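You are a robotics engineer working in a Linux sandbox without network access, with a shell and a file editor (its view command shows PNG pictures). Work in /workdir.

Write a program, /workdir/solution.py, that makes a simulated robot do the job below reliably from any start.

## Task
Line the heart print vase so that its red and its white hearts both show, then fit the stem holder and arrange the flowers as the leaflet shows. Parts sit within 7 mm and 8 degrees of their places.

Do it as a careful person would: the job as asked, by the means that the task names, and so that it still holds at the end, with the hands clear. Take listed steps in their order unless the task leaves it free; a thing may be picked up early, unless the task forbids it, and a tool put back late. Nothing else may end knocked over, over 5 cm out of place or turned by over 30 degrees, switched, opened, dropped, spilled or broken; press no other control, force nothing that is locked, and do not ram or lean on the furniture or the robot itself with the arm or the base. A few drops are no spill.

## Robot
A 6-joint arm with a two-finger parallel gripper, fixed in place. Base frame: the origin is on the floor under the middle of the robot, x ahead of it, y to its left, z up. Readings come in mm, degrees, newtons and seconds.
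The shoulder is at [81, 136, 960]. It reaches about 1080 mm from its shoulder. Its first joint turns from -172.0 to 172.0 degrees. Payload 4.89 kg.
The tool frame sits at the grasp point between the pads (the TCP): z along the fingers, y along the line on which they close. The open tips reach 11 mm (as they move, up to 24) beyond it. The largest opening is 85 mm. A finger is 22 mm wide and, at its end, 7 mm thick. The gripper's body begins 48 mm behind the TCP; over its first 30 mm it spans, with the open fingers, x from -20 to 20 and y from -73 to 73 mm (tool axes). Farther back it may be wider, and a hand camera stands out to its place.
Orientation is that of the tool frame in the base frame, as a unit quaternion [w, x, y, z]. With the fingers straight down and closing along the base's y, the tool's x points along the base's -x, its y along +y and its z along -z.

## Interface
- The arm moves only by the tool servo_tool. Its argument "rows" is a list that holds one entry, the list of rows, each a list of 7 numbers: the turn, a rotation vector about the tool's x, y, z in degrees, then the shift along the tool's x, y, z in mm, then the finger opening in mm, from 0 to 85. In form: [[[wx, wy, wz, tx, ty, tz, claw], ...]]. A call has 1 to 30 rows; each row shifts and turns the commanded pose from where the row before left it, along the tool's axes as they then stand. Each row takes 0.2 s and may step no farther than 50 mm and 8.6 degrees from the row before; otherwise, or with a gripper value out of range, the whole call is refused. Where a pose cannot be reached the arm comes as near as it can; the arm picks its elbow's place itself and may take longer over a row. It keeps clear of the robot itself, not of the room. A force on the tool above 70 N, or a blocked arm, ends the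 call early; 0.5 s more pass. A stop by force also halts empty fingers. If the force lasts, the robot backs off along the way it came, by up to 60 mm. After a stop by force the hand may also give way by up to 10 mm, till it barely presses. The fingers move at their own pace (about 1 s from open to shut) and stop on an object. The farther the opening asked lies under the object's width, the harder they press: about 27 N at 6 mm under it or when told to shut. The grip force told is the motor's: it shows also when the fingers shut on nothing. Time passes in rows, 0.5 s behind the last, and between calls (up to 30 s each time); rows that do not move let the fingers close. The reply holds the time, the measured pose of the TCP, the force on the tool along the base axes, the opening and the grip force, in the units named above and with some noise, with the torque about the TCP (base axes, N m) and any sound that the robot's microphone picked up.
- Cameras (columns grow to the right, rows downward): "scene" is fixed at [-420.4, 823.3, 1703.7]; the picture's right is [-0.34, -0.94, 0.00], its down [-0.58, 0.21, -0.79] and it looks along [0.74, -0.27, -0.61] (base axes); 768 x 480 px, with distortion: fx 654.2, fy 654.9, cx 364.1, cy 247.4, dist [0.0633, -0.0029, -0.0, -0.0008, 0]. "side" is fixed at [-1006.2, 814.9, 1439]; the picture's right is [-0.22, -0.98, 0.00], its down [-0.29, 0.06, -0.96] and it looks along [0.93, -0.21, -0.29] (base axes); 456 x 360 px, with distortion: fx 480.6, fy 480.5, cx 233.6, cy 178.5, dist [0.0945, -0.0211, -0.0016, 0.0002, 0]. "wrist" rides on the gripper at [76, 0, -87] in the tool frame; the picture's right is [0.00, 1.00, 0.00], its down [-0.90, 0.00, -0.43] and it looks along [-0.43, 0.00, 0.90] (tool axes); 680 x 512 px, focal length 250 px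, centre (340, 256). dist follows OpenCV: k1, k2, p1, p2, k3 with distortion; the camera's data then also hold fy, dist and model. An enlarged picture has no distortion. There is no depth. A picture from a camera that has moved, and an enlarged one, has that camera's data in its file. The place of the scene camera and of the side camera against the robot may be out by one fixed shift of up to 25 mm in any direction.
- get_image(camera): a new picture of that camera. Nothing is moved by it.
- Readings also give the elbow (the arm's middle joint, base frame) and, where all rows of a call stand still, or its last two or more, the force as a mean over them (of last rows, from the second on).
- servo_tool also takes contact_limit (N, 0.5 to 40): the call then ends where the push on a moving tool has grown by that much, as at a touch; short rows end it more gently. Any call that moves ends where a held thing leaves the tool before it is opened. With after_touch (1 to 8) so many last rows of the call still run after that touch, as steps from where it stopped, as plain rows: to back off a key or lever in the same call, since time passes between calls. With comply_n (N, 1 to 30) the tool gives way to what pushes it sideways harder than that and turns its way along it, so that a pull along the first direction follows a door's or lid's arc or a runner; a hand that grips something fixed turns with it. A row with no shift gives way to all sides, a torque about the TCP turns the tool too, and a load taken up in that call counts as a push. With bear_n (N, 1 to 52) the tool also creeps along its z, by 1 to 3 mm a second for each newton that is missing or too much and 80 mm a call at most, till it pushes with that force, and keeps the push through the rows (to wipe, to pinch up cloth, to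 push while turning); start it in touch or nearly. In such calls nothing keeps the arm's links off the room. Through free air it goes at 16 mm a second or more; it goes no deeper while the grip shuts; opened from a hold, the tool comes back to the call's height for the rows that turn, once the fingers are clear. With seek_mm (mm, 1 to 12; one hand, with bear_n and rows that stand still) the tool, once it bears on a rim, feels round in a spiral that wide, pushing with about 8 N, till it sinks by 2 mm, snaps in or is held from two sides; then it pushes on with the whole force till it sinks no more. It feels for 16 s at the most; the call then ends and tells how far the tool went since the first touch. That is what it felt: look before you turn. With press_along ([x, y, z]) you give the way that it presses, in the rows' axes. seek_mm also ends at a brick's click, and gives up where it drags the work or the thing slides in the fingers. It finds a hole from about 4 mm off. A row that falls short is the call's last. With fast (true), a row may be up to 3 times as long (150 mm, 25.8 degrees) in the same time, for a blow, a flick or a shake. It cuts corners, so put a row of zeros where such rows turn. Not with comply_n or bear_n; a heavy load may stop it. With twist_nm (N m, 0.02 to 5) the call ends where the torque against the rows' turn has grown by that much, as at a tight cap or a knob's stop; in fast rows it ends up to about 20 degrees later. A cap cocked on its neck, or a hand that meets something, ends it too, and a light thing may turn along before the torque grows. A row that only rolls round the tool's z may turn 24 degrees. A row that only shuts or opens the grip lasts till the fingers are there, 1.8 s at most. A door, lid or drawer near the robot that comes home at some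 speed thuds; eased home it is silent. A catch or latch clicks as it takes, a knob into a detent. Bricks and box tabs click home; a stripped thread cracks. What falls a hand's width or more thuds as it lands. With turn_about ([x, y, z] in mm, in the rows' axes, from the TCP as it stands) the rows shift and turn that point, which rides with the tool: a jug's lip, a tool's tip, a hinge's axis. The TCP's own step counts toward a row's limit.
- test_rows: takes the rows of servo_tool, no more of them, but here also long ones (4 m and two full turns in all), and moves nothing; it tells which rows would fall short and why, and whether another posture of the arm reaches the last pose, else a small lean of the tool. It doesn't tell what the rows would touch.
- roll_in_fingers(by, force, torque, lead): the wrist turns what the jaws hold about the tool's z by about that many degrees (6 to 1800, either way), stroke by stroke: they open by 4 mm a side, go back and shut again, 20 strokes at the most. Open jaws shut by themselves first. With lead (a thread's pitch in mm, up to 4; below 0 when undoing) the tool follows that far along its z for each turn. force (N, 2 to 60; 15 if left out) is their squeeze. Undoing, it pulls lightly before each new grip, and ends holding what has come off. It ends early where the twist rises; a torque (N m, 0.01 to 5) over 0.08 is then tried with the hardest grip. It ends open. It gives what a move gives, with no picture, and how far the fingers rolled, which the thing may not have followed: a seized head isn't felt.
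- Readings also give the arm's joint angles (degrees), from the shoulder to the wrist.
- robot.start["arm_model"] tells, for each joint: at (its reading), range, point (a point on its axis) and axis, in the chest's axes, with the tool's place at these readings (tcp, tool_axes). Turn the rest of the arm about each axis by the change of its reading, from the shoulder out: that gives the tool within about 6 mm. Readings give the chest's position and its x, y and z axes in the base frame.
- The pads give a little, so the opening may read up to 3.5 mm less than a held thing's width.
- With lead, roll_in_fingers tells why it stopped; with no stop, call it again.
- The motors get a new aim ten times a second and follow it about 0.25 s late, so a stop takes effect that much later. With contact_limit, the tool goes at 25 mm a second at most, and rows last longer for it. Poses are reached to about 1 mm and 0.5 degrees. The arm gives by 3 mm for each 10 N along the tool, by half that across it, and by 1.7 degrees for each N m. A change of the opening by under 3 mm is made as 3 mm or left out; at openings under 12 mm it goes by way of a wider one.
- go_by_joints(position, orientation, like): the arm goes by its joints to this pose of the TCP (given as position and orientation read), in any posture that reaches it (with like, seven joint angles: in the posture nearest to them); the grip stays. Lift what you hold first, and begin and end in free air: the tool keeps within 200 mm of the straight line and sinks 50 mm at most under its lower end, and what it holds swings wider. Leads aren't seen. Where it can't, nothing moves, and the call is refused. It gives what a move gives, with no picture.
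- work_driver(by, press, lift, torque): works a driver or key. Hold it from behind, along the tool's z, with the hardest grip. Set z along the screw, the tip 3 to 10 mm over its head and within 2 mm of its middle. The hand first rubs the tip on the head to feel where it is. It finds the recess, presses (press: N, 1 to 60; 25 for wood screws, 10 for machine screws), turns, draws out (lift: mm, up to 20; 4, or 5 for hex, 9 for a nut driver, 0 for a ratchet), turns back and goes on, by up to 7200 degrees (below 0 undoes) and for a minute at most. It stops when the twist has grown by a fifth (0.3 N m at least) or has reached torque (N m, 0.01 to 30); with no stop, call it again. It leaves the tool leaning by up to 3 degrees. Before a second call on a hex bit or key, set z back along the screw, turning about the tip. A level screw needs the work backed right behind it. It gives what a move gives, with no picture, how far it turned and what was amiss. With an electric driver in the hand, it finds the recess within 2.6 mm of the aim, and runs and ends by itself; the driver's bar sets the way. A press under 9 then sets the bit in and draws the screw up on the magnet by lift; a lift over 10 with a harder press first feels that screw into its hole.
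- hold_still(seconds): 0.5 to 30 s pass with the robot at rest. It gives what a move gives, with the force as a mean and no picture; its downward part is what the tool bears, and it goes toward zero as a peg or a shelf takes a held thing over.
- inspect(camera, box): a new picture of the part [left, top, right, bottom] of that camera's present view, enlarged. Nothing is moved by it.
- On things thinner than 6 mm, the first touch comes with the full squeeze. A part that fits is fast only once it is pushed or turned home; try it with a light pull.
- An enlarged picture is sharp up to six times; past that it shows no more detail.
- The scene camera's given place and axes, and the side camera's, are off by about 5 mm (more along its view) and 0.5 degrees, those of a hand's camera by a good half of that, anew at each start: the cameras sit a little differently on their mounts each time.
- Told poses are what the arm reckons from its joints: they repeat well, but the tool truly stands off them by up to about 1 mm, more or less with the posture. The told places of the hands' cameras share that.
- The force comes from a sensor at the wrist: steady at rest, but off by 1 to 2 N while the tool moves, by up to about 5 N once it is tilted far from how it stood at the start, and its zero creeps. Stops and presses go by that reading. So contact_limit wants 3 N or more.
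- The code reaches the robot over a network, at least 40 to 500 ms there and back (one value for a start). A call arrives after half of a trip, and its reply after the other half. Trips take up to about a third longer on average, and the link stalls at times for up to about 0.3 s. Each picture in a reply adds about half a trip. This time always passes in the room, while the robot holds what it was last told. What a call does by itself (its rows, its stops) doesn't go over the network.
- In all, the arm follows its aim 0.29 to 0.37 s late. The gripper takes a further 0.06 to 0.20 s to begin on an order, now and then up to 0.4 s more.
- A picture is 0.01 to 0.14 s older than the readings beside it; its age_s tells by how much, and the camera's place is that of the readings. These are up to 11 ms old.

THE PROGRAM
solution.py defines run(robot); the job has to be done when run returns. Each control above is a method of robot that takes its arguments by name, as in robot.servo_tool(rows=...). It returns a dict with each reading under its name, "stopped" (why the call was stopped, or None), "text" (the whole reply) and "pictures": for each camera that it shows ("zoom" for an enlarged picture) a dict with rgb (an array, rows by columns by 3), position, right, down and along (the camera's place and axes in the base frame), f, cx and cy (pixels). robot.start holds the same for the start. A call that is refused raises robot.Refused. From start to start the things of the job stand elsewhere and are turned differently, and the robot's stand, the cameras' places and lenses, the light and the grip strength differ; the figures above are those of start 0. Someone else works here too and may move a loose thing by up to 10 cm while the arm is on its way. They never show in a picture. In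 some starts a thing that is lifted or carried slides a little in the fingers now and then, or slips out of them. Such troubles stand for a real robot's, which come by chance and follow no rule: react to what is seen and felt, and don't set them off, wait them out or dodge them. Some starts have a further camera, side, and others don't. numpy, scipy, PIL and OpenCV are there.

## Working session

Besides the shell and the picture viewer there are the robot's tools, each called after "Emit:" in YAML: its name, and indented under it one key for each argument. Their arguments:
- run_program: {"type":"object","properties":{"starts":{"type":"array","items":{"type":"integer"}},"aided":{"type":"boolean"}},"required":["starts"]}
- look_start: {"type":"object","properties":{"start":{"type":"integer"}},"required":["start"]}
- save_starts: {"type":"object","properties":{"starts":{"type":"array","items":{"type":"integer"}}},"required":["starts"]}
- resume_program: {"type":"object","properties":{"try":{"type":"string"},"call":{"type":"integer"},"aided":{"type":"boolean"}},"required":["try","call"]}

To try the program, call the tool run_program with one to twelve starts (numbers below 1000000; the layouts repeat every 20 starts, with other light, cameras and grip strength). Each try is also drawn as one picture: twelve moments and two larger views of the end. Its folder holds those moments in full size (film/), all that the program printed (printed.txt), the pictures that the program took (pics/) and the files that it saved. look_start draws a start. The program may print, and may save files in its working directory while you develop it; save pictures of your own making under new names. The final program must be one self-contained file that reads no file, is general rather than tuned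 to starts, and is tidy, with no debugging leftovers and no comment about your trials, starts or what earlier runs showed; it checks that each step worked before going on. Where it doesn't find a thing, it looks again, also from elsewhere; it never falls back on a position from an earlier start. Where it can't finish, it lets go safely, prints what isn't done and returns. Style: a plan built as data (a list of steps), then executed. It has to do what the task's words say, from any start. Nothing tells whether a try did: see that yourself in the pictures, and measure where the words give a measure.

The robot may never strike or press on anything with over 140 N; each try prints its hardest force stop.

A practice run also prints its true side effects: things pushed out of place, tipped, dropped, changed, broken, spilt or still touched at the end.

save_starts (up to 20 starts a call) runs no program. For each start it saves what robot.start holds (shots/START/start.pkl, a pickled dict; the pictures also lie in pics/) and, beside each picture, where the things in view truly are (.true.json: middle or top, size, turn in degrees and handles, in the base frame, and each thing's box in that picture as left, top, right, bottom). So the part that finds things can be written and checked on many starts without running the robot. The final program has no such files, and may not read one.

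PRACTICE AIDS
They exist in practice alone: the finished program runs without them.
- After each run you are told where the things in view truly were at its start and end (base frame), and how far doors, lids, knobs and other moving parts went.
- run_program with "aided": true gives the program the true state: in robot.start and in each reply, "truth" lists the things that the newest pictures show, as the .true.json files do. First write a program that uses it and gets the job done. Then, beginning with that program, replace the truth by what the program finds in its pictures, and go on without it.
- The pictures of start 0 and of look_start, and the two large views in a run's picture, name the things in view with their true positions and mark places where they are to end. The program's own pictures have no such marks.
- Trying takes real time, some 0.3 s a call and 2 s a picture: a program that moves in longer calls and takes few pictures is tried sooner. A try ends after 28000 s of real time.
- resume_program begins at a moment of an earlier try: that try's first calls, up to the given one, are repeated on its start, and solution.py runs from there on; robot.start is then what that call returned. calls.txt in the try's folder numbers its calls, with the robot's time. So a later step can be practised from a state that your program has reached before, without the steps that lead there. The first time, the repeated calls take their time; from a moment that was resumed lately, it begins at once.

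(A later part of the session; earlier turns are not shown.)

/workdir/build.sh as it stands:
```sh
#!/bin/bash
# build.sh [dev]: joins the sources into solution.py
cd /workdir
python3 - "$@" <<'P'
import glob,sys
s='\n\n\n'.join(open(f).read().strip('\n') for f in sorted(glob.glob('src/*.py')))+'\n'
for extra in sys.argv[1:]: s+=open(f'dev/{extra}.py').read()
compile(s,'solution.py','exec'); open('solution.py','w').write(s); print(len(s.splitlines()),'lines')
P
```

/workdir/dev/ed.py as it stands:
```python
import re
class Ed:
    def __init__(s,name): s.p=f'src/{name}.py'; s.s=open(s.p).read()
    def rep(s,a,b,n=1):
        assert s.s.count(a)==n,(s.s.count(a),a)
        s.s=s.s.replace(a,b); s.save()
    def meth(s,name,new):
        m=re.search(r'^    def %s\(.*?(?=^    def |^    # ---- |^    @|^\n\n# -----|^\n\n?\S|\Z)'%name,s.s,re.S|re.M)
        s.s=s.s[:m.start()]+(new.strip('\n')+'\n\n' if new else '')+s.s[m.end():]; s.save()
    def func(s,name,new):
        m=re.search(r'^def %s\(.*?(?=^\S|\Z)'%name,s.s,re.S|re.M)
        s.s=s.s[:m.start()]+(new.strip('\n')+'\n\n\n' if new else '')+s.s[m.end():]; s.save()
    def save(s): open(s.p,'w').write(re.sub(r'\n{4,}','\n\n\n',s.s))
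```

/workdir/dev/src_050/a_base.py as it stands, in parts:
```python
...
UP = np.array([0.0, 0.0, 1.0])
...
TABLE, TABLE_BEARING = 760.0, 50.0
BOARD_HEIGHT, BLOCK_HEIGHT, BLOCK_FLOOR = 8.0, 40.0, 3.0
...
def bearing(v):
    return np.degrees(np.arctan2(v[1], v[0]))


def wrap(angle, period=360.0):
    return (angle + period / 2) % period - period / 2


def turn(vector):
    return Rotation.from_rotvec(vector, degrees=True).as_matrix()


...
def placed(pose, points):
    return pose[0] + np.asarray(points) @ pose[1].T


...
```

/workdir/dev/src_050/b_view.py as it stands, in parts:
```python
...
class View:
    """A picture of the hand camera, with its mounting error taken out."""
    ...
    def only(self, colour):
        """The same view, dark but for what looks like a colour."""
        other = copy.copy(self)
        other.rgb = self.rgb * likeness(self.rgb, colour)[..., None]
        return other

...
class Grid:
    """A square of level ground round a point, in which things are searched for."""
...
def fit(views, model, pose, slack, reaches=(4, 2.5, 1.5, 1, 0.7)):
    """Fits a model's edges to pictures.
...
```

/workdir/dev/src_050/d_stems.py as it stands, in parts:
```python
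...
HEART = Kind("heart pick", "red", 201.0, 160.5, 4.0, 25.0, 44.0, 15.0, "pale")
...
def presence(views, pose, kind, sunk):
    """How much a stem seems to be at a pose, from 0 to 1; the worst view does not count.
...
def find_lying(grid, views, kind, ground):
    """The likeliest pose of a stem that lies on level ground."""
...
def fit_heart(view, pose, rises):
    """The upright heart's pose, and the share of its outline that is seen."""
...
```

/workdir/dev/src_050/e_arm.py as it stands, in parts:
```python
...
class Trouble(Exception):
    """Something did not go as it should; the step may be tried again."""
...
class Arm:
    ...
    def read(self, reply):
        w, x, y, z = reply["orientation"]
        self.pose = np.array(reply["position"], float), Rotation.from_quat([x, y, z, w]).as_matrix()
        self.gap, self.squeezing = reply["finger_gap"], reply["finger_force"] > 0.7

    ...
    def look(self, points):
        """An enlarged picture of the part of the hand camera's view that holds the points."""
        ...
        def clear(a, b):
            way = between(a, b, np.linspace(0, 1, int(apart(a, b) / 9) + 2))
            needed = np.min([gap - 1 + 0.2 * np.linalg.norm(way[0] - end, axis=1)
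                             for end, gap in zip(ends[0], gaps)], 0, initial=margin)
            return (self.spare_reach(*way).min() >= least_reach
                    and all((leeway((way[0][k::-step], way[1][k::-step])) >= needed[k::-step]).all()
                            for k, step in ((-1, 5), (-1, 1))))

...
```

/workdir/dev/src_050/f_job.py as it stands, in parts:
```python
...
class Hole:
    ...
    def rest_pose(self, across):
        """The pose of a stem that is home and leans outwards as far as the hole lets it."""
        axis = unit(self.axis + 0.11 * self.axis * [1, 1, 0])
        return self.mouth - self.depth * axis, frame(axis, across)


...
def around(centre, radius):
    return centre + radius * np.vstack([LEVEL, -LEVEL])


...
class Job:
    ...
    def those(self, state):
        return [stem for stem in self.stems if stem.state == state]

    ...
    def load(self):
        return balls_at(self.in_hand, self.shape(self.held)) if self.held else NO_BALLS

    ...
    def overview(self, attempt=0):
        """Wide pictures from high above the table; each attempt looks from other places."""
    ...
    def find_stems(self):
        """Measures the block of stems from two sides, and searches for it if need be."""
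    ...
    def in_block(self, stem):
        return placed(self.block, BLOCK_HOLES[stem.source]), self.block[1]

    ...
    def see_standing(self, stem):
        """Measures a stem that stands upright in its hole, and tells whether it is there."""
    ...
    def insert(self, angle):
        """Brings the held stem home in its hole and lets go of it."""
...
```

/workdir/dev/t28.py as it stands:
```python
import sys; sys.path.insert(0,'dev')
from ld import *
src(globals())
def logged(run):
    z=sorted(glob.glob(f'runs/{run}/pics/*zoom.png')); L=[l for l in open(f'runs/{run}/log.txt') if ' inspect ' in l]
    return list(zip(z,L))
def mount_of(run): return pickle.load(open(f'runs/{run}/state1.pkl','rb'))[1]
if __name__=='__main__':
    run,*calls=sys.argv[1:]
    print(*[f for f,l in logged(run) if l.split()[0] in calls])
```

```bash
cd /workdir && python3 - <<'E'
import sys; sys.path.insert(0,'dev')
from ed import Ed
f=Ed('f_job')
f.meth('find_lost','''
    def stands(self, kind, pose, sunk):
        """Looks from four sides whether a stem stands at a pose, so deep in a hole."""
        middle = placed(pose, (sunk + kind.length) / 2 * UP)
        views = [self.view(middle, 110, side, tilt, 280)
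                 for side, tilt in ((-35, 30), (0, 20), (35, 30), (0, 45))]
        if kind is HEART:
            return np.median([fit_heart(view, pose, (0, -4, 4))[1] for view in views]) > 0.7
        return presence(views, pose, kind, sunk) > 0.4

    def find_lost(self, stem, hole):
        """Searches for a stem that has left the fingers: in its new or old hole, or lying flat."""
        middle = np.append(stem.pose[0][:2], TABLE + 60)
        stem.pose = hole.rest_pose(self.holder.pose[1][:, 0])   # the arm keeps clear of this place
        for state, pose, sunk in (("planted", stem.pose, hole.depth),
                                  ("waiting", self.in_block(stem), BLOCK_HEIGHT - BLOCK_FLOOR)):
            if self.stands(stem.kind, pose, sunk):
                stem.state, stem.pose = state, pose
                return
        grid = Grid(middle, 330, 2.0)
        views = [self.view(middle, 230, side, tilt, 380)
                 for side, tilt in ((-35, 15), (0, 0), (35, 15), (0, 35))]
        for attempt in range(3):
            if attempt:
                grid, views = self.overview(attempt - 1)
            poses = [find_lying(grid, views, stem.kind, z) for z in (TABLE, TABLE + BLOCK_HEIGHT)]
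            scores = [presence(views, pose, stem.kind, 0) for pose in poses]
            if max(scores) > 0.58:
                stem.state, stem.pose = "lying", poses[np.argmax(scores)]
                return
        raise Trouble(f"the {stem.kind.name} that fell was not found")
''')
f.rep('''        unplaced = [without, self.held, *self.those("lost")]
        things = [t for t in (self.vase, self.liner, self.holder, *self.stems)
                  if t.pose is not None and t not in unplaced]
''','''        things = [t for t in (self.vase, self.liner, self.holder, *self.stems)
                  if t.pose is not None and t not in (without, self.held)]
''')
f.rep('''rises = (0, -4, 4) if stem.state == "planted" else (0,)''','''rises = (0,) if stem.state == "waiting" else (0, -4, 4)''')
f.rep('''        kind = stem.kind
        view = self.arm.look(np.vstack([around(placed(stem.pose, (kind.length - 20) * UP), 30),''','''        kind = stem.kind
        if kind is HEART:
            return self.see_standing(stem)
        view = self.arm.look(np.vstack([around(placed(stem.pose, (kind.length - 20) * UP), 30),''')
E
cat dev/dbg.py | head -80; ls dev/x*.py; head -3 dev/x*.py | grep "#"
```

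```text
# ================= development wrapper (not part of the final program)
import pickle as _pk, sys as _sys, time as _time, traceback as _tb
np.set_printoptions(precision=1, suppress=True, linewidth=200)
_LOG=open('log.txt','w'); _N=[0]; _TRUTH=[None]; _ALL=[]
def _log(*a): print(*a,file=_LOG,flush=True)
def _caller():
    f=_sys._getframe(2); out=[]
    while f:
        n=f.f_code.co_name
        if not n.startswith('_') and n not in('run','<module>','send','move','shift','<listcomp>','w') and 'self' in f.f_locals: out.append(n)
        f=f.f_back
    return '<'.join(out[:3])
class _Robot:
    def __init__(s,r): s.r=r; s.start=r.start; s.Refused=r.Refused
    def __getattr__(s,n):
        def w(**k):
            _N[0]+=1; l=getattr(s.r,n)(**k)
            if 'truth' in l and l['truth']:
                _TRUTH[0]=l['truth']; _ALL.append((_N[0],l['truth'])); _pk.dump(_ALL,open('truths.pkl','wb'))
            if 'position' in l:
                _log(f"{_N[0]:3d} {l['clock']:6.1f} {_caller():34s}",len(k['rows'][0]) if 'rows' in k else n,np.array(l['position']),'F',np.array(l['force']),'g',l['finger_gap'],l['finger_force'],(l['stopped'] or '')[:70],l.get('sound','') or '',*[x for x in l if x.startswith('out of')])
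            else: _log(f"{_N[0]:3d}        {_caller():34s}",n,k.get('box',''))
            return l
        return w
def _true(name,near=None):
    ts=[t for t in (_TRUTH[0] or []) if name in t['name'] and 'centre' in t]
    if near is not None: ts=sorted(ts,key=lambda t:np.linalg.norm(np.array(t['centre'])-near))[:1]
    return [(t['centre'],t['yaw'],t['tilt'],t['foot_top_z']) for t in ts]
def _wrap(owner,name,show):
    old=owner[name] if isinstance(owner,dict) else getattr(owner,name)
    def w(*a,**k):
        t=_time.process_time(); r=old(*a,**k); t=_time.process_time()-t
        _log('       >',name,show(r,*a),f'({t:.1f}s)' if t>.5 else ''); return r
    if isinstance(owner,dict): owner[name]=w
    else: setattr(owner,name,w)
_G=globals()
_wrap(_G,'fit',lambda r,v,m,p,*a:f'{getattr(m,"func",m).__name__} {r[0][0]} d{r[0][0]-p[0]} turn{turn_of(r[0][1]@p[1].T)} q={r[1]:.2f}')
_wrap(_G,'trace',lambda r,v,s,k,e,sw:f'{k.name} end{s[1].T@(r[0]-s[0])} head{s[1].T@(r[1]-s[0])} seen={r[2]:.2f}')
_wrap(_G,'calibrate',lambda r,*a:f'mount {r[0][0]} {turn_of(r[0][1])} holder {r[1][0]} err {r[2]:.2f}')
_wrap(_G,'find_block',lambda r,*a:f"{r[0][0]} yaw {bearing(r[0][1][:,0]):.0f} {' '.join(f'{k.name[0]}{r[2][h]:.2f}' for h,k in r[1].items())}")
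_wrap(Arm,'route',lambda r,*a:' '.join(str(p[0].round()) for p in r))
_wrap(Job,'best_turn',lambda r,*a:f'yaw {bearing(r[:,0]):.0f}')
def _held(r,j,*a):
    p=compose(j.arm.pose,j.in_hand); k=getattr(j.held,'kind',None)
    mid=placed(p,k.length/2*UP) if k else p[0]
    return f'in hand {j.in_hand[0]} axis {j.in_hand[1][:,2]*57.3} | at {p[0]} mid {mid} true {_true(k.name if k else j.held.name.split()[-1],mid)}'
_wrap(_G,'neck_shift',lambda r,*a:f'{r:.1f}'); _wrap(Job,'tip_seen',lambda r,j,*a:f'{r[0][0]-placed(j.arm.pose,j.in_hand[0])}'); _wrap(_G,'heart_print',lambda r,*a:f'{r.max():.2f}'); _wrap(Job,'see_held_stem',_held); _wrap(Job,'see_held_part',_held)
_wrap(_G,'lip_centre',lambda r,v,p:f'{r[0]} d{r[0]-p} {r[1]:.2f}'); _wrap(Job,'push_in',lambda r,*a:f'depth {r:.1f}')
_wrap(Job,'nest',lambda r,j,p,*a:f'in at {placed(j.arm.pose,j.in_hand[0])-p[0]}')
_wrap(Job,'take_stem',lambda r,j,k,a:f'{k.name} lean {angle_between(-j.in_hand[1][:,2],UP):.0f}'); _wrap(_G,'presence',lambda r,v,p,*a:f'{r:.2f} {p[0]} {p[1][:,2]}'); _wrap(Job,'best_grasp',lambda r,*a:f'{np.array(r)}'); _wrap(Job,'is_planted',lambda r,*a:f'{r}'); _wrap(Job,'is_lined',lambda r,*a:f'{r}'); _wrap(Job,'is_seated',lambda r,j:f'{r} {j.holder.pose[0]-j.vase.pose[0]}')
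_T0=_time.time()
def _state(j):
    d={k:v for k,v in j.__dict__.items() if k not in('robot','arm','faults')}
    def enc(v):
        if isinstance(v,Part): return ('part',v.name,{k:x for k,x in v.__dict__.items() if k not in('edges','guesses')})
        if isinstance(v,Stem): return ('stem',v.kind.name,{k:x for k,x in v.__dict__.items() if k!='kind'})
        if isinstance(v,list): return ('list',[enc(x) for x in v])
        return ('raw',v)
    return {k:enc(v) for k,v in d.items()},j.arm.mount,j.arm.opening
def _restore(j,st):
    def dec(e,old=None):
        if e[0]=='part': old.__dict__.update(e[2]); return old
        if e[0]=='stem': x=Stem({k.name:k for k in BUNCH}[e[1]],None,0); x.__dict__.update(e[2]); return x
        if e[0]=='list': return [dec(x) for x in e[1]]
        return e[1]
    for k,e in st[0].items(): setattr(j,k,dec(e,getattr(j,k,None)))
    j.arm.mount,j.arm.opening=st[1:]
_RESUME=[None]
def _step(i,f):
    def w(j,*a):
        if _RESUME[0] is not None: _restore(j,_pk.loads(_RESUME[0])); _RESUME[0]=None
        if j.held is None: _pk.dump(_state(j),open(f'state{i}.pkl','wb'))
        _log(f'=== step {i} {f.__name__} {[getattr(x,"name",x) for x in a]} after call {_N[0]} wall {_time.time()-_T0:.0f}s cpu {_time.process_time():.0f}s')
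        try: return f(j,*a)
        except Exception as e: _log('!!!',repr(e)); raise
    return w
PLAN=[(n,_step(i,f),a) for i,(n,f,a) in enumerate(PLAN)]
_run=run
dev/x1.py
dev/x2.py
dev/x3.py
dev/x4.py
dev/x5.py
dev/x6.py
dev/x7.py
dev/x8.py
# drop experiment: lets stems go on their way, takes pictures, carries on without them
# slip experiment: opens the fingers at chosen moments and lets the program recover
# cocking experiment: natural fit first; then the holder is taken again and released cocked, twice
# moved-vase experiment: the believed place of the vase (and all on it) is shifted at several moments
```

```bash
cd /workdir && cat > dev/x9.py <<'E'

# in-hole check experiment: scores of both holes before and after each planting; some checks are forced to fail
_SC=[]
_pres=presence; _fh=fit_heart
def presence(*a):
    r=_pres(*a); _SC.append(r); return r
def fit_heart(*a):
    r=_fh(*a); _SC.append(r[1]); return r
def _probe(j,tag,kind,pose,sunk):
    _SC.clear(); r=j.stands(kind,pose,sunk); print(f'{tag}{"+" if r else "-"}{np.median(_SC):.2f}',end=' ')
_take=Job.take_stem; _HOLE=[None]
def _xtake(j,kind,hole):
    _HOLE[0]=hole
    if kind is not HEART:
        s=min((s for s in j.those("waiting") if s.kind is kind),key=lambda s:np.linalg.norm(s.pose[0]))
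        _probe(j,'B',kind,j.in_block(s),37)
    _probe(j,'h',kind,hole.rest_pose(j.holder.pose[1][:,0]),hole.depth)
    if kind is HEART:
        j.find_stems(); _probe(j,'B',kind,j.in_block(next(s for s in j.stems if s.kind is HEART)),37)
    return _take(j,kind,hole)
Job.take_stem=_xtake
_isp=Job.is_planted
def _xisp(j,s):
    r=_isp(j,s); n=len(j.those('planted'))
    _probe(j,'H',s.kind,s.pose,_HOLE[0].depth); _probe(j,'b',s.kind,j.in_block(s),37); print('|',s.kind.name,r)
    return r and n not in (0,8)
Job.is_planted=_xisp
E
./build.sh dbg x9
```

```text
1926 lines
```

Emit:
run_program:
  starts: [118,101,122,110]

```text
start 118: the program ran to its end; ended at 933 s after 586 calls; force stops 0; side effects: none; picture: runs/052_start118/film.png
truly, at the start (base frame, mm): heart print vase middle [520.0, 639.0, 833.0], turned 44.0 degrees; pink card liner middle [402.0, 822.0, 831.0], turned -41.0 degrees; stem holder middle [333.0, 742.0, 796.0], turned -41.0 degrees; heart pick middle [693.0, 559.0, 864.0], turned -45.0 degrees; red rose middle [638.0, 611.0, 847.0], turned -45.0 degrees; white rosebud middle [552.0, 522.0, 831.0], turned -45.0 degrees; red rose middle [745.0, 506.0, 847.0], turned -44.0 degrees; pink rosebud middle [604.0, 471.0, 831.0], turned -45.0 degrees; red rose middle [595.0, 568.0, 848.0], turned -45.0 degrees; white rosebud middle [658.0, 419.0, 831.0], turned -45.0 degrees; red rose middle [700.0, 461.0, 848.0], turned -45.0 degrees; pink rosebud middle [647.0, 514.0, 831.0], turned -45.0 degrees
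truly, at the end (base frame, mm): heart print vase middle [520.0, 639.0, 833.0], turned 44.0 degrees; pink card liner middle [519.0, 638.0, 836.0], turned -84.0 degrees; stem holder middle [520.0, 638.0, 903.0], turned -39.0 degrees; heart pick middle [521.0, 635.0, 994.0], turned -39.0 degrees; red rose middle [487.0, 666.0, 960.0], turned -119.0 degrees; white rosebud middle [559.0, 641.0, 944.0], turned 49.0 degrees; red rose middle [494.0, 603.0, 960.0], turned 22.0 degrees; pink rosebud middle [518.0, 676.0, 944.0], turned -105.0 degrees; red rose middle [548.0, 672.0, 960.0], turned -95.0 degrees; white rosebud middle [483.0, 634.0, 944.0], turned -52.0 degrees; red rose middle [553.0, 609.0, 960.0], turned 19.0 degrees; pink rosebud middle [524.0, 600.0, 944.0], turned 32.0 degrees
truly, parts that move: butterfly box flap turns from 0 (shut) to 95 (open) degrees: -0 at the start, -0 to -0 on the way, -0 at the end; easel strut turns from 0 (shut) to 45 (open) degrees: 45.2 at the start, 45.2 to 45.2 on the way, 45.2 at the end
Trying to line the vase with the pink liner: the pink liner is not where it was.
h-0.35 B+0.99 H+0.98 b-0.44 | heart pick True
Trying to put the heart pick in the middle hole: the heart pick is not seen in its hole.
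B+1.00 h-0.03 H+1.00 b-0.11 | white rosebud True
B+1.00 h-0.04 H+1.00 b-0.00 | white rosebud True
B+1.00 h-0.00 H+1.00 b-0.00 | pink rosebud True
B+1.00 h-0.04 H+1.00 b-0.00 | pink rosebud True
B+1.00 h-0.00 H+0.97 b-0.19 | red rose True
B+1.00 h-0.16 H+0.89 b-0.01 | red rose True
B+1.00 h-0.13 H+0.89 b-0.01 | red rose True
B+1.00 h-0.12 H+1.00 b-0.08 | red rose True
Trying to put a red rose in the hole at 270 degrees: the red rose is not seen in its hole.
All done.

start 101: the program ran to its end; ended at 902 s after 591 calls; force stops 0; side effects: none; picture: runs/052_start101/film.png
truly, at the start (base frame, mm): heart print vase middle [534.0, 692.0, 833.0], turned 30.0 degrees; pink card liner middle [403.0, 818.0, 831.0], turned -45.0 degrees; stem holder middle [329.0, 743.0, 796.0], turned -45.0 degrees; heart pick middle [709.0, 531.0, 864.0], turned -60.0 degrees; red rose middle [670.0, 597.0, 848.0], turned -60.0 degrees; white rosebud middle [563.0, 533.0, 831.0], turned -60.0 degrees; red rose middle [745.0, 466.0, 848.0], turned -60.0 degrees; pink rosebud middle [600.0, 470.0, 831.0], turned -60.0 degrees; red rose middle [617.0, 566.0, 848.0], turned -60.0 degrees; white rosebud middle [638.0, 405.0, 831.0], turned -60.0 degrees; red rose middle [691.0, 435.0, 848.0], turned -60.0 degrees; pink rosebud middle [653.0, 500.0, 831.0], turned -60.0 degrees
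truly, at the end (base frame, mm): heart print vase middle [535.0, 692.0, 833.0], turned 30.0 degrees; pink card liner middle [534.0, 692.0, 836.0], turned -49.0 degrees; stem holder middle [535.0, 692.0, 903.0], turned -37.0 degrees; heart pick middle [538.0, 692.0, 994.0], turned -37.0 degrees; red rose middle [508.0, 657.0, 960.0], turned -113.0 degrees; white rosebud middle [497.0, 686.0, 944.0], turned -50.0 degrees; red rose middle [500.0, 717.0, 960.0], turned -72.0 degrees; pink rosebud middle [531.0, 730.0, 944.0], turned -109.0 degrees; red rose middle [570.0, 666.0, 960.0], turned -8.0 degrees; white rosebud middle [573.0, 696.0, 944.0], turned 49.0 degrees; red rose middle [562.0, 726.0, 960.0], turned -33.0 degrees; pink rosebud middle [540.0, 654.0, 944.0], turned -100.0 degrees
truly, parts that move: butterfly box flap turns from 0 (shut) to 95 (open) degrees: -0 at the start, -0 to -0 on the way, -0 at the end; easel strut turns from 0 (shut) to 45 (open) degrees: 45.2 at the start, 45.2 to 45.2 on the way, 45.2 at the end
h-0.50 B+0.93 H+0.95 b-0.39 | heart pick True
Trying to put the heart pick in the middle hole: the heart pick is not seen in its hole.
B+1.00 h-0.00 H+1.00 b-0.17 | white rosebud True
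B+1.00 h-0.00 H+1.00 b-0.00 | white rosebud True
B+1.00 h-0.01 H+1.00 b-0.00 | pink rosebud True
B+1.00 h-0.01 H+1.00 b-0.00 | pink rosebud True
B+1.00 h-0.00 H+1.00 b-0.18 | red rose True
B+1.00 h-0.13 H+0.90 b-0.00 | red rose True
B+1.00 h-0.12 H+0.89 b-0.01 | red rose True
B+1.00 h-0.11 H+1.00 b-0.00 | red rose True
Trying to put a red rose in the hole at 270 degrees: the red rose is not seen in its hole.
All done.

start 122: the program ran to its end; ended at 987 s after 563 calls; force stops 0; side effects: none; picture: runs/052_start122/film.png
truly, at the start (base frame, mm): heart print vase middle [485.0, 709.0, 833.0], turned 29.0 degrees; pink card liner middle [396.0, 821.0, 831.0], turned -42.0 degrees; stem holder middle [325.0, 742.0, 796.0], turned -42.0 degrees; heart pick middle [707.0, 539.0, 864.0], turned -48.0 degrees; red rose middle [655.0, 595.0, 847.0], turned -48.0 degrees; white rosebud middle [564.0, 511.0, 831.0], turned -48.0 degrees; red rose middle [756.0, 484.0, 847.0], turned -48.0 degrees; pink rosebud middle [613.0, 457.0, 831.0], turned -48.0 degrees; red rose middle [609.0, 554.0, 848.0], turned -48.0 degrees; white rosebud middle [663.0, 401.0, 831.0], turned -48.0 degrees; red rose middle [709.0, 441.0, 848.0], turned -48.0 degrees; pink rosebud middle [658.0, 497.0, 831.0], turned -48.0 degrees; stem block middle [659.0, 497.0, 780.0], turned -48.0 degrees
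truly, at the end (base frame, mm): heart print vase middle [485.0, 709.0, 833.0], turned 29.0 degrees; pink card liner middle [484.0, 710.0, 836.0], turned -42.0 degrees; stem holder middle [485.0, 710.0, 903.0], turned -34.0 degrees; heart pick middle [483.0, 709.0, 994.0], turned -34.0 degrees; red rose middle [449.0, 733.0, 960.0], turned -89.0 degrees; white rosebud middle [523.0, 715.0, 944.0], turned 46.0 degrees; red rose middle [460.0, 674.0, 960.0], turned -71.0 degrees; pink rosebud middle [479.0, 747.0, 944.0], turned -98.0 degrees; red rose middle [510.0, 746.0, 960.0], turned -51.0 degrees; white rosebud middle [448.0, 702.0, 944.0], turned -48.0 degrees; red rose middle [521.0, 684.0, 960.0], turned 12.0 degrees; pink rosebud middle [492.0, 672.0, 944.0], turned 37.0 degrees
truly, parts that move: easel strut turns from 0 (shut) to 45 (open) degrees: 45.2 at the start, 45.2 to 45.2 on the way, 45.2 at the end; butterfly box flap turns from 0 (shut) to 95 (open) degrees: -0 at the start, -0 to -0 on the way, -0 at the end
h-0.42 B+0.98 H+0.95 b-0.33 | heart pick True
Trying to put the heart pick in the middle hole: the heart pick is not seen in its hole.
B+1.00 h-0.00 H+1.00 b-0.17 | white rosebud True
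B+1.00 h-0.00 H+1.00 b-0.00 | white rosebud True
B+1.00 h-0.00 H+1.00 b-0.08 | pink rosebud True
B+1.00 h-0.05 H+1.00 b-0.02 | pink rosebud True
B+1.00 h-0.00 H+0.69 b-0.19 | red rose True
B+1.00 h-0.16 H+0.91 b-0.00 | red rose True
B+1.00 h-0.13 H+0.90 b-0.01 | red rose True
B+1.00 h-0.12 H+0.95 b-0.01 | red rose True
Trying to put a red rose in the hole at 270 degrees: the red rose is not seen in its hole.
All done.

start 110: the program ran to its end; ended at 891 s after 674 calls; force stops 0; side effects: none; picture: runs/052_start110/film.png
truly, at the start (base frame, mm): heart print vase middle [481.0, 692.0, 833.0], turned 22.0 degrees; pink card liner middle [394.0, 807.0, 831.0], turned -49.0 degrees; stem holder middle [314.0, 737.0, 796.0], turned -49.0 degrees; heart pick middle [678.0, 538.0, 864.0], turned -31.0 degrees; red rose middle [612.0, 577.0, 847.0], turned -31.0 degrees; white rosebud middle [549.0, 470.0, 831.0], turned -31.0 degrees; red rose middle [740.0, 500.0, 847.0], turned -31.0 degrees; pink rosebud middle [612.0, 433.0, 831.0], turned -31.0 degrees; red rose middle [580.0, 525.0, 848.0], turned -31.0 degrees; white rosebud middle [676.0, 394.0, 831.0], turned -31.0 degrees; red rose middle [708.0, 446.0, 848.0], turned -31.0 degrees; pink rosebud middle [643.0, 484.0, 831.0], turned -31.0 degrees
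truly, at the end (base frame, mm): heart print vase middle [482.0, 692.0, 833.0], turned 20.0 degrees; pink card liner middle [482.0, 692.0, 836.0], turned -48.0 degrees; stem holder middle [482.0, 692.0, 903.0], turned -35.0 degrees; heart pick middle [479.0, 692.0, 994.0], turned -35.0 degrees; red rose middle [445.0, 716.0, 960.0], turned -76.0 degrees; white rosebud middle [520.0, 698.0, 944.0], turned 62.0 degrees; red rose middle [457.0, 656.0, 960.0], turned 36.0 degrees; pink rosebud middle [474.0, 730.0, 944.0], turned -96.0 degrees; red rose middle [508.0, 728.0, 960.0], turned -21.0 degrees; white rosebud middle [444.0, 687.0, 944.0], turned -48.0 degrees; red rose middle [517.0, 666.0, 960.0], turned 21.0 degrees; pink rosebud middle [488.0, 654.0, 944.0], turned 25.0 degrees
truly, parts that move: butterfly box flap turns from 0 (shut) to 95 (open) degrees: -0 at the start, -0 to -0 on the way, -0 at the end; easel strut turns from 0 (shut) to 45 (open) degrees: 45.2 at the start, 45.2 to 45.2 on the way, 45.2 at the end
Trying to fit the stem holder: the stem holder is not where it was.
h-0.38 B+0.96 H+0.94 b-0.33 | heart pick True
Trying to put the heart pick in the middle hole: the heart pick is not seen in its hole.
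B+1.00 h-0.06 H+1.00 b-0.00 | white rosebud True
B+1.00 h-0.00 H+1.00 b-0.00 | white rosebud True
B+1.00 h-0.00 H+0.99 b-0.00 | pink rosebud True
B+1.00 h-0.09 H+1.00 b-0.00 | pink rosebud True
B+1.00 h-0.00 H+0.97 b-0.01 | red rose True
B+1.00 h-0.13 H+0.91 b-0.01 | red rose True
B+1.00 h-0.16 H+0.89 b-0.00 | red rose True
B+1.00 h-0.15 H+0.96 b-0.04 | red rose True
Trying to put a red rose in the hole at 270 degrees: the red rose is not seen in its hole.
All done.
```

```bash
cd /workdir && cat > dev/t57.py <<'E'
import glob,re,numpy as np,collections
M=collections.defaultdict(list)
for d in sorted(glob.glob('runs/04[0279]_*')+glob.glob('runs/05[02]_*')):
    try: T=open(d+'/log.txt').read().splitlines()
    except: continue
    blocks=[]
    for l in T:
        if re.match(r' *\d+ ',l): blocks.append([l])
        elif blocks: blocks[-1].append(l)
    for b in blocks:
        if ' inspect ' not in b[0]: continue
        who=b[0].split()[1]; txt='\n'.join(b[1:]); run=d[5:]+':'+b[0].split()[0]
        q=lambda name:[float(x) for x in re.findall(r'fit %s .*q=([\d.]+)'%name,txt)]
        if 'is_lined' in who and q('liner_outline'): M['is_lined '+('True' if 'is_lined True' in txt else 'False')].append((q('liner_outline')[0],run))
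        if 'see_standing' in who and q('heart_edges'): M['heart '+who.split('<')[2]].append((max(q('heart_edges')),run))
        if 'see_held_part' in who:
            for n in('liner_edges','holder_edges'):
                if q(n): M['held '+n].append((max(q(n)),run))
        if 'view<find' in who and 'find_' not in who:
            for n in('liner_edges','holder_edges','vase_edges'):
                if q(n): M['find '+n].append((max(q(n)),run))
        if 'check<pick' in who:
            for n in('liner_edges','holder_edges'):
                if q(n): M['check '+n].append((max(q(n)),run))
        if 'look<aim' in who and q('holder_edges'): M['aim holder'].append((max(q('holder_edges')),run))
        for x in re.findall(r'lip_centre .* ([\d.]+) *(?:\(|$)',txt,re.M): M['lip'].append((float(x),run))
        for x in re.findall(r'calibrate .*err ([\d.]+)',txt): M['-calibration'].append((-float(x),run))
        if 'find_stems' in who:
            for x in re.findall(r'find_block .*yaw -?\d+ (.*)',txt): M['block min'].append((min(map(float,re.findall(r'[a-z]([\d.]+)',x))),run))
        for x in re.findall(r'trace .*seen=([\d.]+)',txt): M['trace '+who.split('<')[1]].append((float(x),run))
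for k,v in sorted(M.items()):
    v.sort(); print(f'{k:24s} n={len(v):4d} low',[x[0] for x in v[:7]],'median',v[len(v)//2][0],'max',v[-1][0],v[0][1])
E
python3 dev/t57.py
```

```text
-calibration             n=  42 low [-0.23, -0.2, -0.17, -0.17, -0.17, -0.16, -0.16] median -0.13 max -0.09 042_start92:15
aim holder               n= 356 low [0.33, 0.34, 0.58, 0.59, 0.6, 0.61, 0.62] median 0.82 max 0.96 049_start103:96
block min                n=  41 low [0.23, 0.25, 0.3, 0.32, 0.33, 0.33, 0.33] median 0.4 max 0.58 049_start108:77
check holder_edges       n= 128 low [0.39, 0.5, 0.7, 0.72, 0.72, 0.75, 0.76] median 0.9 max 1.0 042_start85:43
check liner_edges        n=  89 low [0.84, 0.9, 0.9, 0.9, 0.9, 0.91, 0.91] median 0.95 max 1.0 040_start67:22
find holder_edges        n= 129 low [0.36, 0.38, 0.48, 0.48, 0.51, 0.51, 0.55] median 0.95 max 0.99 052_start110:50
find liner_edges         n=  47 low [0.76, 0.76, 0.77, 0.78, 0.78, 0.79, 0.8] median 0.84 max 0.94 040_start78:20
find vase_edges          n= 100 low [0.22, 0.28, 0.28, 0.32, 0.56, 0.58, 0.61] median 0.76 max 0.86 047_start19174:174
heart is_planted         n=   4 low [0.94, 0.97, 0.98, 1.0] median 0.98 max 1.0 052_start118:117
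heart square_heart       n=  41 low [0.89, 0.92, 0.94, 0.94, 0.94, 0.94, 0.94] median 0.97 max 1.0 042_start82:101
heart take_stem          n=  37 low [0.73, 0.75, 0.84, 0.88, 0.94, 0.95, 0.97] median 0.98 max 1.0 049_start106:95
held holder_edges        n= 307 low [0.73, 0.73, 0.74, 0.74, 0.75, 0.75, 0.75] median 0.83 max 0.93 047_start78:102
held liner_edges         n=  92 low [0.52, 0.54, 0.55, 0.55, 0.56, 0.56, 0.8] median 0.9 max 0.97 040_start74:29
is_lined False           n=  47 low [0.15, 0.15, 0.16, 0.16, 0.17, 0.18, 0.18] median 0.22 max 0.36 042_start89:18
is_lined True            n=  41 low [0.67, 0.75, 0.76, 0.76, 0.77, 0.77, 0.77] median 0.84 max 0.93 050_start114:47
lip                      n=  91 low [0.01, 0.01, 0.01, 0.02, 0.02, 0.02, 0.03] median 0.39 max 0.57 049_start103:55
trace aim                n= 312 low [0.0, 0.0, 0.0, 0.0, 0.0, 0.0, 0.28] median 1.0 max 1.0 040_start67:228
trace is_planted         n=  91 low [0.99, 0.99, 0.99, 0.99, 0.99, 0.99, 0.99] median 0.99 max 1.0 042_start82:120
trace see_planted        n=  88 low [0.0, 0.0, 0.0, 0.0, 0.0, 0.48, 0.53] median 1.0 max 1.0 040_start75:219
trace see_standing       n= 538 low [0.99, 0.99, 0.99, 0.99, 0.99, 0.99, 0.99] median 0.99 max 1.0 040_start62:114
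trace see_tip            n= 394 low [0.0, 0.0, 1.0, 1.0, 1.0, 1.0, 1.0] median 1.0 max 1.0 040_start67:234
```

```bash
cd /workdir && cat >> dev/t57.py <<'E'
for k in('held liner_edges','heart take_stem','find holder_edges'): print(k,M[k][:9])
E
python3 dev/t57.py | tail -3
```

```text
held liner_edges [(0.52, '040_start74:29'), (0.54, '040_start74:37'), (0.55, '040_start74:41'), (0.55, '040_start74:45'), (0.56, '040_start74:33'), (0.56, '040_start74:49'), (0.8, '040_start77:36'), (0.8, '042_start87:33'), (0.84, '042_start86:33')]
heart take_stem [(0.73, '049_start106:95'), (0.75, '040_start66:73'), (0.84, '050_start113:115'), (0.88, '052_start122:92'), (0.94, '042_start86:74'), (0.95, '042_start89:74'), (0.97, '040_start62:70'), (0.97, '040_start73:70'), (0.97, '040_start80:71')]
find holder_edges [(0.36, '052_start110:50'), (0.38, '042_start85:48'), (0.48, '049_start103:105'), (0.48, '049_start107:70'), (0.51, '049_start103:71'), (0.51, '049_start103:77'), (0.55, '042_start85:54'), (0.56, '049_start107:76'), (0.58, '049_start103:99')]
```

```bash
cd /workdir && for x in 049_start106:95 040_start66:73 050_start113:115; do r=${x%:*}; c=${x#*:}; grep -A12 "^ *$c  " runs/$r/log.txt | grep "heart_edges\|inspect" | cut -c1-140 | head -5; done; python3 - <<'E'
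import sys; sys.path.insert(0,'dev')
from t28 import *
from PIL import Image
ims=[]
for r,c in(('049_start106','95'),('040_start66','73'),('050_start113','115')):
    ims+=[Image.open(f).convert('RGB').resize((453,341)) for f,l in logged(r) if l.split()[0]==c]
Image.fromarray(np.hstack([np.array(i) for i in ims])).save('/tmp/m.png')
E
```

```text
 95        look<see_standing<take_stem        inspect [264, 199, 412, 310]
       > fit heart_edges [694.8 534.6 763.8] d[-0.2 -1.3  0.8] turn[-0.1  0.9  1.4] q=0.64 
       > fit heart_edges [695.3 535.7 763.2] d[ 0.2 -0.2  0.2] turn[-0.   0.6 11.4] q=0.70 
       > fit heart_edges [695.4 535.9 763.6] d[ 0.3 -0.1  0.6] turn[  0.3   1.  -10. ] q=0.73 
101        look<see_neck<grip_stem            inspect [283, 238, 397, 323]
 73        look<see_standing<take_stem        inspect [257, 179, 420, 302]
       > fit heart_edges [695.5 538.2 763.5] d[-0.1  0.8  0.5] turn[0.8 0.3 1.9] q=0.64 
       > fit heart_edges [695.1 536.7 763.4] d[-0.5 -0.7  0.4] turn[ 0.3  0.7 11.5] q=0.75 
       > fit heart_edges [695.2 537.7 763.5] d[-0.4  0.3  0.5] turn[  1.    0.2 -10.5] q=0.64 
 78        look<see_neck<grip_stem            inspect [278, 226, 398, 317]
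115        look<see_standing<take_stem        inspect [258, 177, 423, 301]
       > fit heart_edges [694.2 542.5 763.5] d[2.2 0.2 0.5] turn[0.2 0.4 5.9] q=0.77 
       > fit heart_edges [692.  540.8 764.1] d[-0.1 -1.5  1.1] turn[-0.4  1.2 15.4] q=0.84 
       > fit heart_edges [694.2 543.1 763.3] d[2.2 0.8 0.3] turn[ 0.4  0.5 -8. ] q=0.75 
122        look<see_neck<grip_stem            inspect [279, 226, 401, 317]
```

View /tmp/m.png

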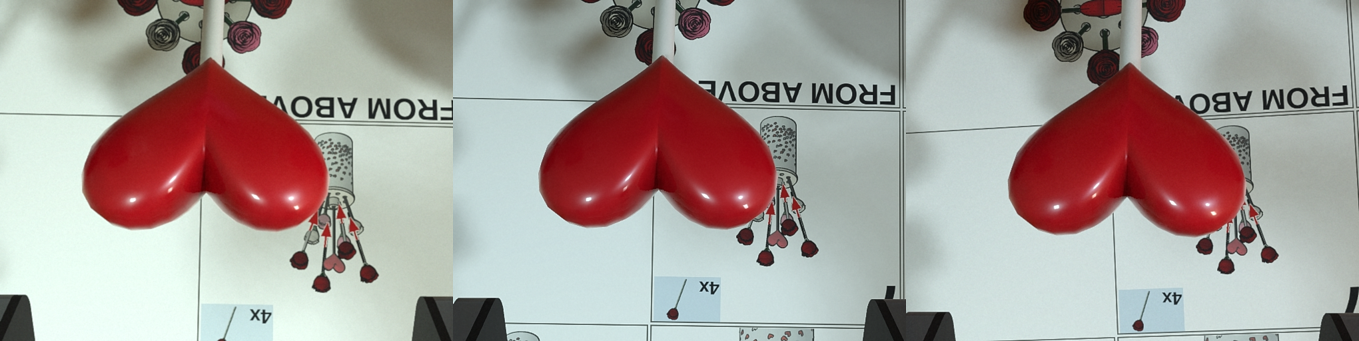

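```bash
cd /workdir && cat > dev/t58.py <<'E'
import sys,os,re; sys.path.insert(0,'dev')
from t28 import *
from multiprocessing import Pool
cv2.setNumThreads(1)
def fit_heart2(view, pose, rises):
    fits, slack, plain = [], np.array([1.5, 1.5, 0.4, 1.5, 1.5, 15]), view.only("red")
    for rise, yaw in itertools.product(rises, (0, -15, 15)):
        guess = pose[0] + rise * UP, pose[1] @ turn(yaw * UP)
        guess = fit([plain], heart_edges, guess, slack, (6, 4, 2.5, 1.5))[0]
        fits.append(fit([view], heart_edges, guess, slack, (1.2, 1)))
        if fits[-1][1] > 0.93: break
    return max(fits, key=lambda found: found[1])
def fit_heart3(view, pose, rises): return fit_heart(view.only("red"),pose,rises)
def one(run):
    try: m=mount_of(run); S=pickle.load(open(f'runs/{run}/state4.pkl','rb'))[0]
    except Exception: return []
    T=open(f'runs/{run}/log.txt').read().splitlines(); ctx={l.split()[0]:T[i+1] for i,l in enumerate(T[:-1]) if ' inspect ' in l}
    out=[]
    for f,l in logged(run):
        c=ctx.get(l.split()[0],''); mm=re.search(r'heart_edges \[([^\]]*)\] d\[([^\]]*)\]',c)
        if not mm or 'see_standing' not in l: continue
        p=np.array(mm.group(1).split(),float)-np.array(mm.group(2).split(),float); blk=p[2]<800
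        A=S['block'][1][1] if blk else S['holder'][2]['pose'][1]; v=View(load(f),m); r=(0,) if blk else (0,-4,4)
        R=[F(v,(p,A),r) for F in(fit_heart,fit_heart2,fit_heart3)]
        wrong=[F(v,(p+40*A[:,0],A),r)[1] for F in(fit_heart,fit_heart2,fit_heart3)]
        out.append((run,blk,[x[1] for x in R],[wrap(bearing(x[0][1][:,0])-bearing(A[:,0]),180) for x in R],[np.linalg.norm(placed(x[0],185*UP)-placed(R[0][0],185*UP)) for x in R],wrong))
    return out
if __name__=='__main__':
    R=sum(Pool(2).map(one,sorted(os.path.basename(r) for r in glob.glob('runs/04[0279]_*')+glob.glob('runs/05[02]_*'))),[])
    for blk in(True,False):
        a=[r for r in R if r[1]==blk]; q,y,d,w=(np.array([r[k] for r in a]) for k in(2,3,4,5))
        print('block' if blk else 'holder',len(a))
        for k in range(3): print(' q',np.sort(q[:,k])[:6].round(2),'med %.2f'%np.median(q[:,k]),'| yaw-ref mean %.1f sd %.1f max %.1f'%(y[:,k].mean(),y[:,k].std(),np.abs(y[:,k]).max()),'| head shift med %.1f max %.1f'%(np.median(d[:,k]),d[:,k].max()),'| wrong place max %.2f'%w[:,k].max())
E
timeout 560 python3 dev/t58.py
```

```text
block 36
 q [0.78 0.83 0.86 0.88 0.94 0.95] med 0.98 | yaw-ref mean -0.1 sd 1.2 max 5.4 | head shift med 0.0 max 0.0 | wrong place max 0.43
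 q [0.88 0.89 0.91 0.91 0.91 0.91] med 0.96 | yaw-ref mean 0.2 sd 0.7 max 1.7 | head shift med 0.9 max 2.5 | wrong place max 0.42
 q [0.84 0.91 0.92 0.94 0.95 0.95] med 1.00 | yaw-ref mean 0.2 sd 0.3 max 1.0 | head shift med 2.4 max 3.7 | wrong place max 0.28
holder 45
 q [0.77 0.91 0.94 0.94 0.94 0.94] med 0.97 | yaw-ref mean 0.5 sd 2.4 max 8.0 | head shift med 0.0 max 0.0 | wrong place max 0.42
 q [0.86 0.86 0.86 0.86 0.87 0.87] med 0.94 | yaw-ref mean 2.0 sd 3.0 max 10.2 | head shift med 1.6 max 7.4 | wrong place max 0.38
 q [0.83 0.86 0.86 0.9  0.91 0.91] med 0.94 | yaw-ref mean 1.1 sd 3.0 max 9.6 | head shift med 5.6 max 10.3 | wrong place max 0.30
```

```bash
cd /workdir && python3 - <<'E'
s=open('dev/t58.py').read()
a=s.index('def fit_heart2'); b=s.index('def one')
s=s[:a]+'''def make(reaches):
  def F(view, pose, rises):
    fits, slack = [], (1.5, 1.5, 0.4, 1.5, 1.5, 15)
    for rise, yaw in itertools.product(rises, (0, -15, 15)):
        guess = pose[0] + rise * UP, pose[1] @ turn(yaw * UP)
        fits.append(fit([view], heart_edges, guess, slack, (6, 4, 2.5, 1.5, 1)))
        if fits[-1][1] > 0.93:
            return fits[-1]
        guess = fit([view.only("red")], heart_edges, guess, slack, (6, 4, 2.5, 1.5))[0]
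        fits.append(fit([view], heart_edges, guess, slack, reaches))
    return max(fits, key=lambda found: found[1])
  return F
fit_heart2=make((1.5,1)); fit_heart3=make((1.5,1,1,.8))
'''+s[b:]
open('dev/t59.py','w').write(s)
E
timeout 570 python3 dev/t59.py
```

```text
block 36
 q [0.78 0.83 0.86 0.88 0.94 0.95] med 0.98 | yaw-ref mean -0.1 sd 1.2 max 5.4 | head shift med 0.0 max 0.0 | wrong place max 0.43
 q [0.89 0.91 0.94 0.95 0.97 0.97] med 0.98 | yaw-ref mean 0.1 sd 0.6 max 1.7 | head shift med 0.0 max 2.4 | wrong place max 0.43
 q [0.91 0.94 0.95 0.97 0.97 0.97] med 0.98 | yaw-ref mean 0.1 sd 0.6 max 1.8 | head shift med 0.0 max 2.4 | wrong place max 0.43
holder 45
 q [0.77 0.91 0.94 0.94 0.94 0.94] med 0.97 | yaw-ref mean 0.5 sd 2.4 max 8.0 | head shift med 0.0 max 0.0 | wrong place max 0.42
 q [0.88 0.94 0.94 0.94 0.94 0.94] med 0.97 | yaw-ref mean 0.6 sd 2.4 max 8.0 | head shift med 0.0 max 7.5 | wrong place max 0.42
 q [0.88 0.94 0.94 0.94 0.94 0.94] med 0.97 | yaw-ref mean 0.6 sd 2.4 max 8.0 | head shift med 0.0 max 10.1 | wrong place max 0.42
```

```bash
cd /workdir && python3 - <<'E'
import sys; sys.path.insert(0,'dev')
from ed import Ed
d=Ed('d_stems')
d.func('fit_heart','''
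def fit_heart(view, pose, rises):
    """The upright heart's pose, and the share of its outline that is seen."""
    fits, slack = [], (1.5, 1.5, 0.4, 1.5, 1.5, 15)
    for rise, yaw in itertools.product(rises, (0, -15, 15)):
        guess = pose[0] + rise * UP, pose[1] @ turn(yaw * UP)
        fits.append(fit([view], heart_edges, guess, slack, (6, 4, 2.5, 1.5, 1)))
        if fits[-1][1] > 0.93:
            break
        # Print behind the heart has edges too, but is not red.
        guess = fit([view.only("red")], heart_edges, guess, slack, (6, 4, 2.5, 1.5))[0]
        fits.append(fit([view], heart_edges, guess, slack, (1.5, 1)))
    return max(fits, key=lambda found: found[1])
''')
import glob,re,numpy as np
m=[]
for f in glob.glob('runs/04[0279]_*/log.txt')+glob.glob('runs/05[02]_*/log.txt'):
    T=open(f).read().splitlines()
    for i,l in enumerate(T):
        if '> find_block' in l and any('find_stems' in x for x in T[i-2:i]): m.append(np.mean([float(x) for x in re.findall(r' [a-z]([\d.]+)',l)]))
print('block mean',np.sort(m)[:6].round(2),len(m))
E
./build.sh && awk 'length>100 {print FILENAME": "FNR}' solution.py; python3 /tmp/unused.py | head -2; grep -c "_log\|pickle\|truth" solution.py; rm -rf dev/src_053; cp -r src dev/src_053; cp solution.py dev/solution_053.py.txt
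```

```text
block mean [0.5  0.58 0.61 0.66 0.67 0.69] 41
1819 lines
unused ['_', '__init__', 'run']
vase_edges {'view', 'pose'}
0
```

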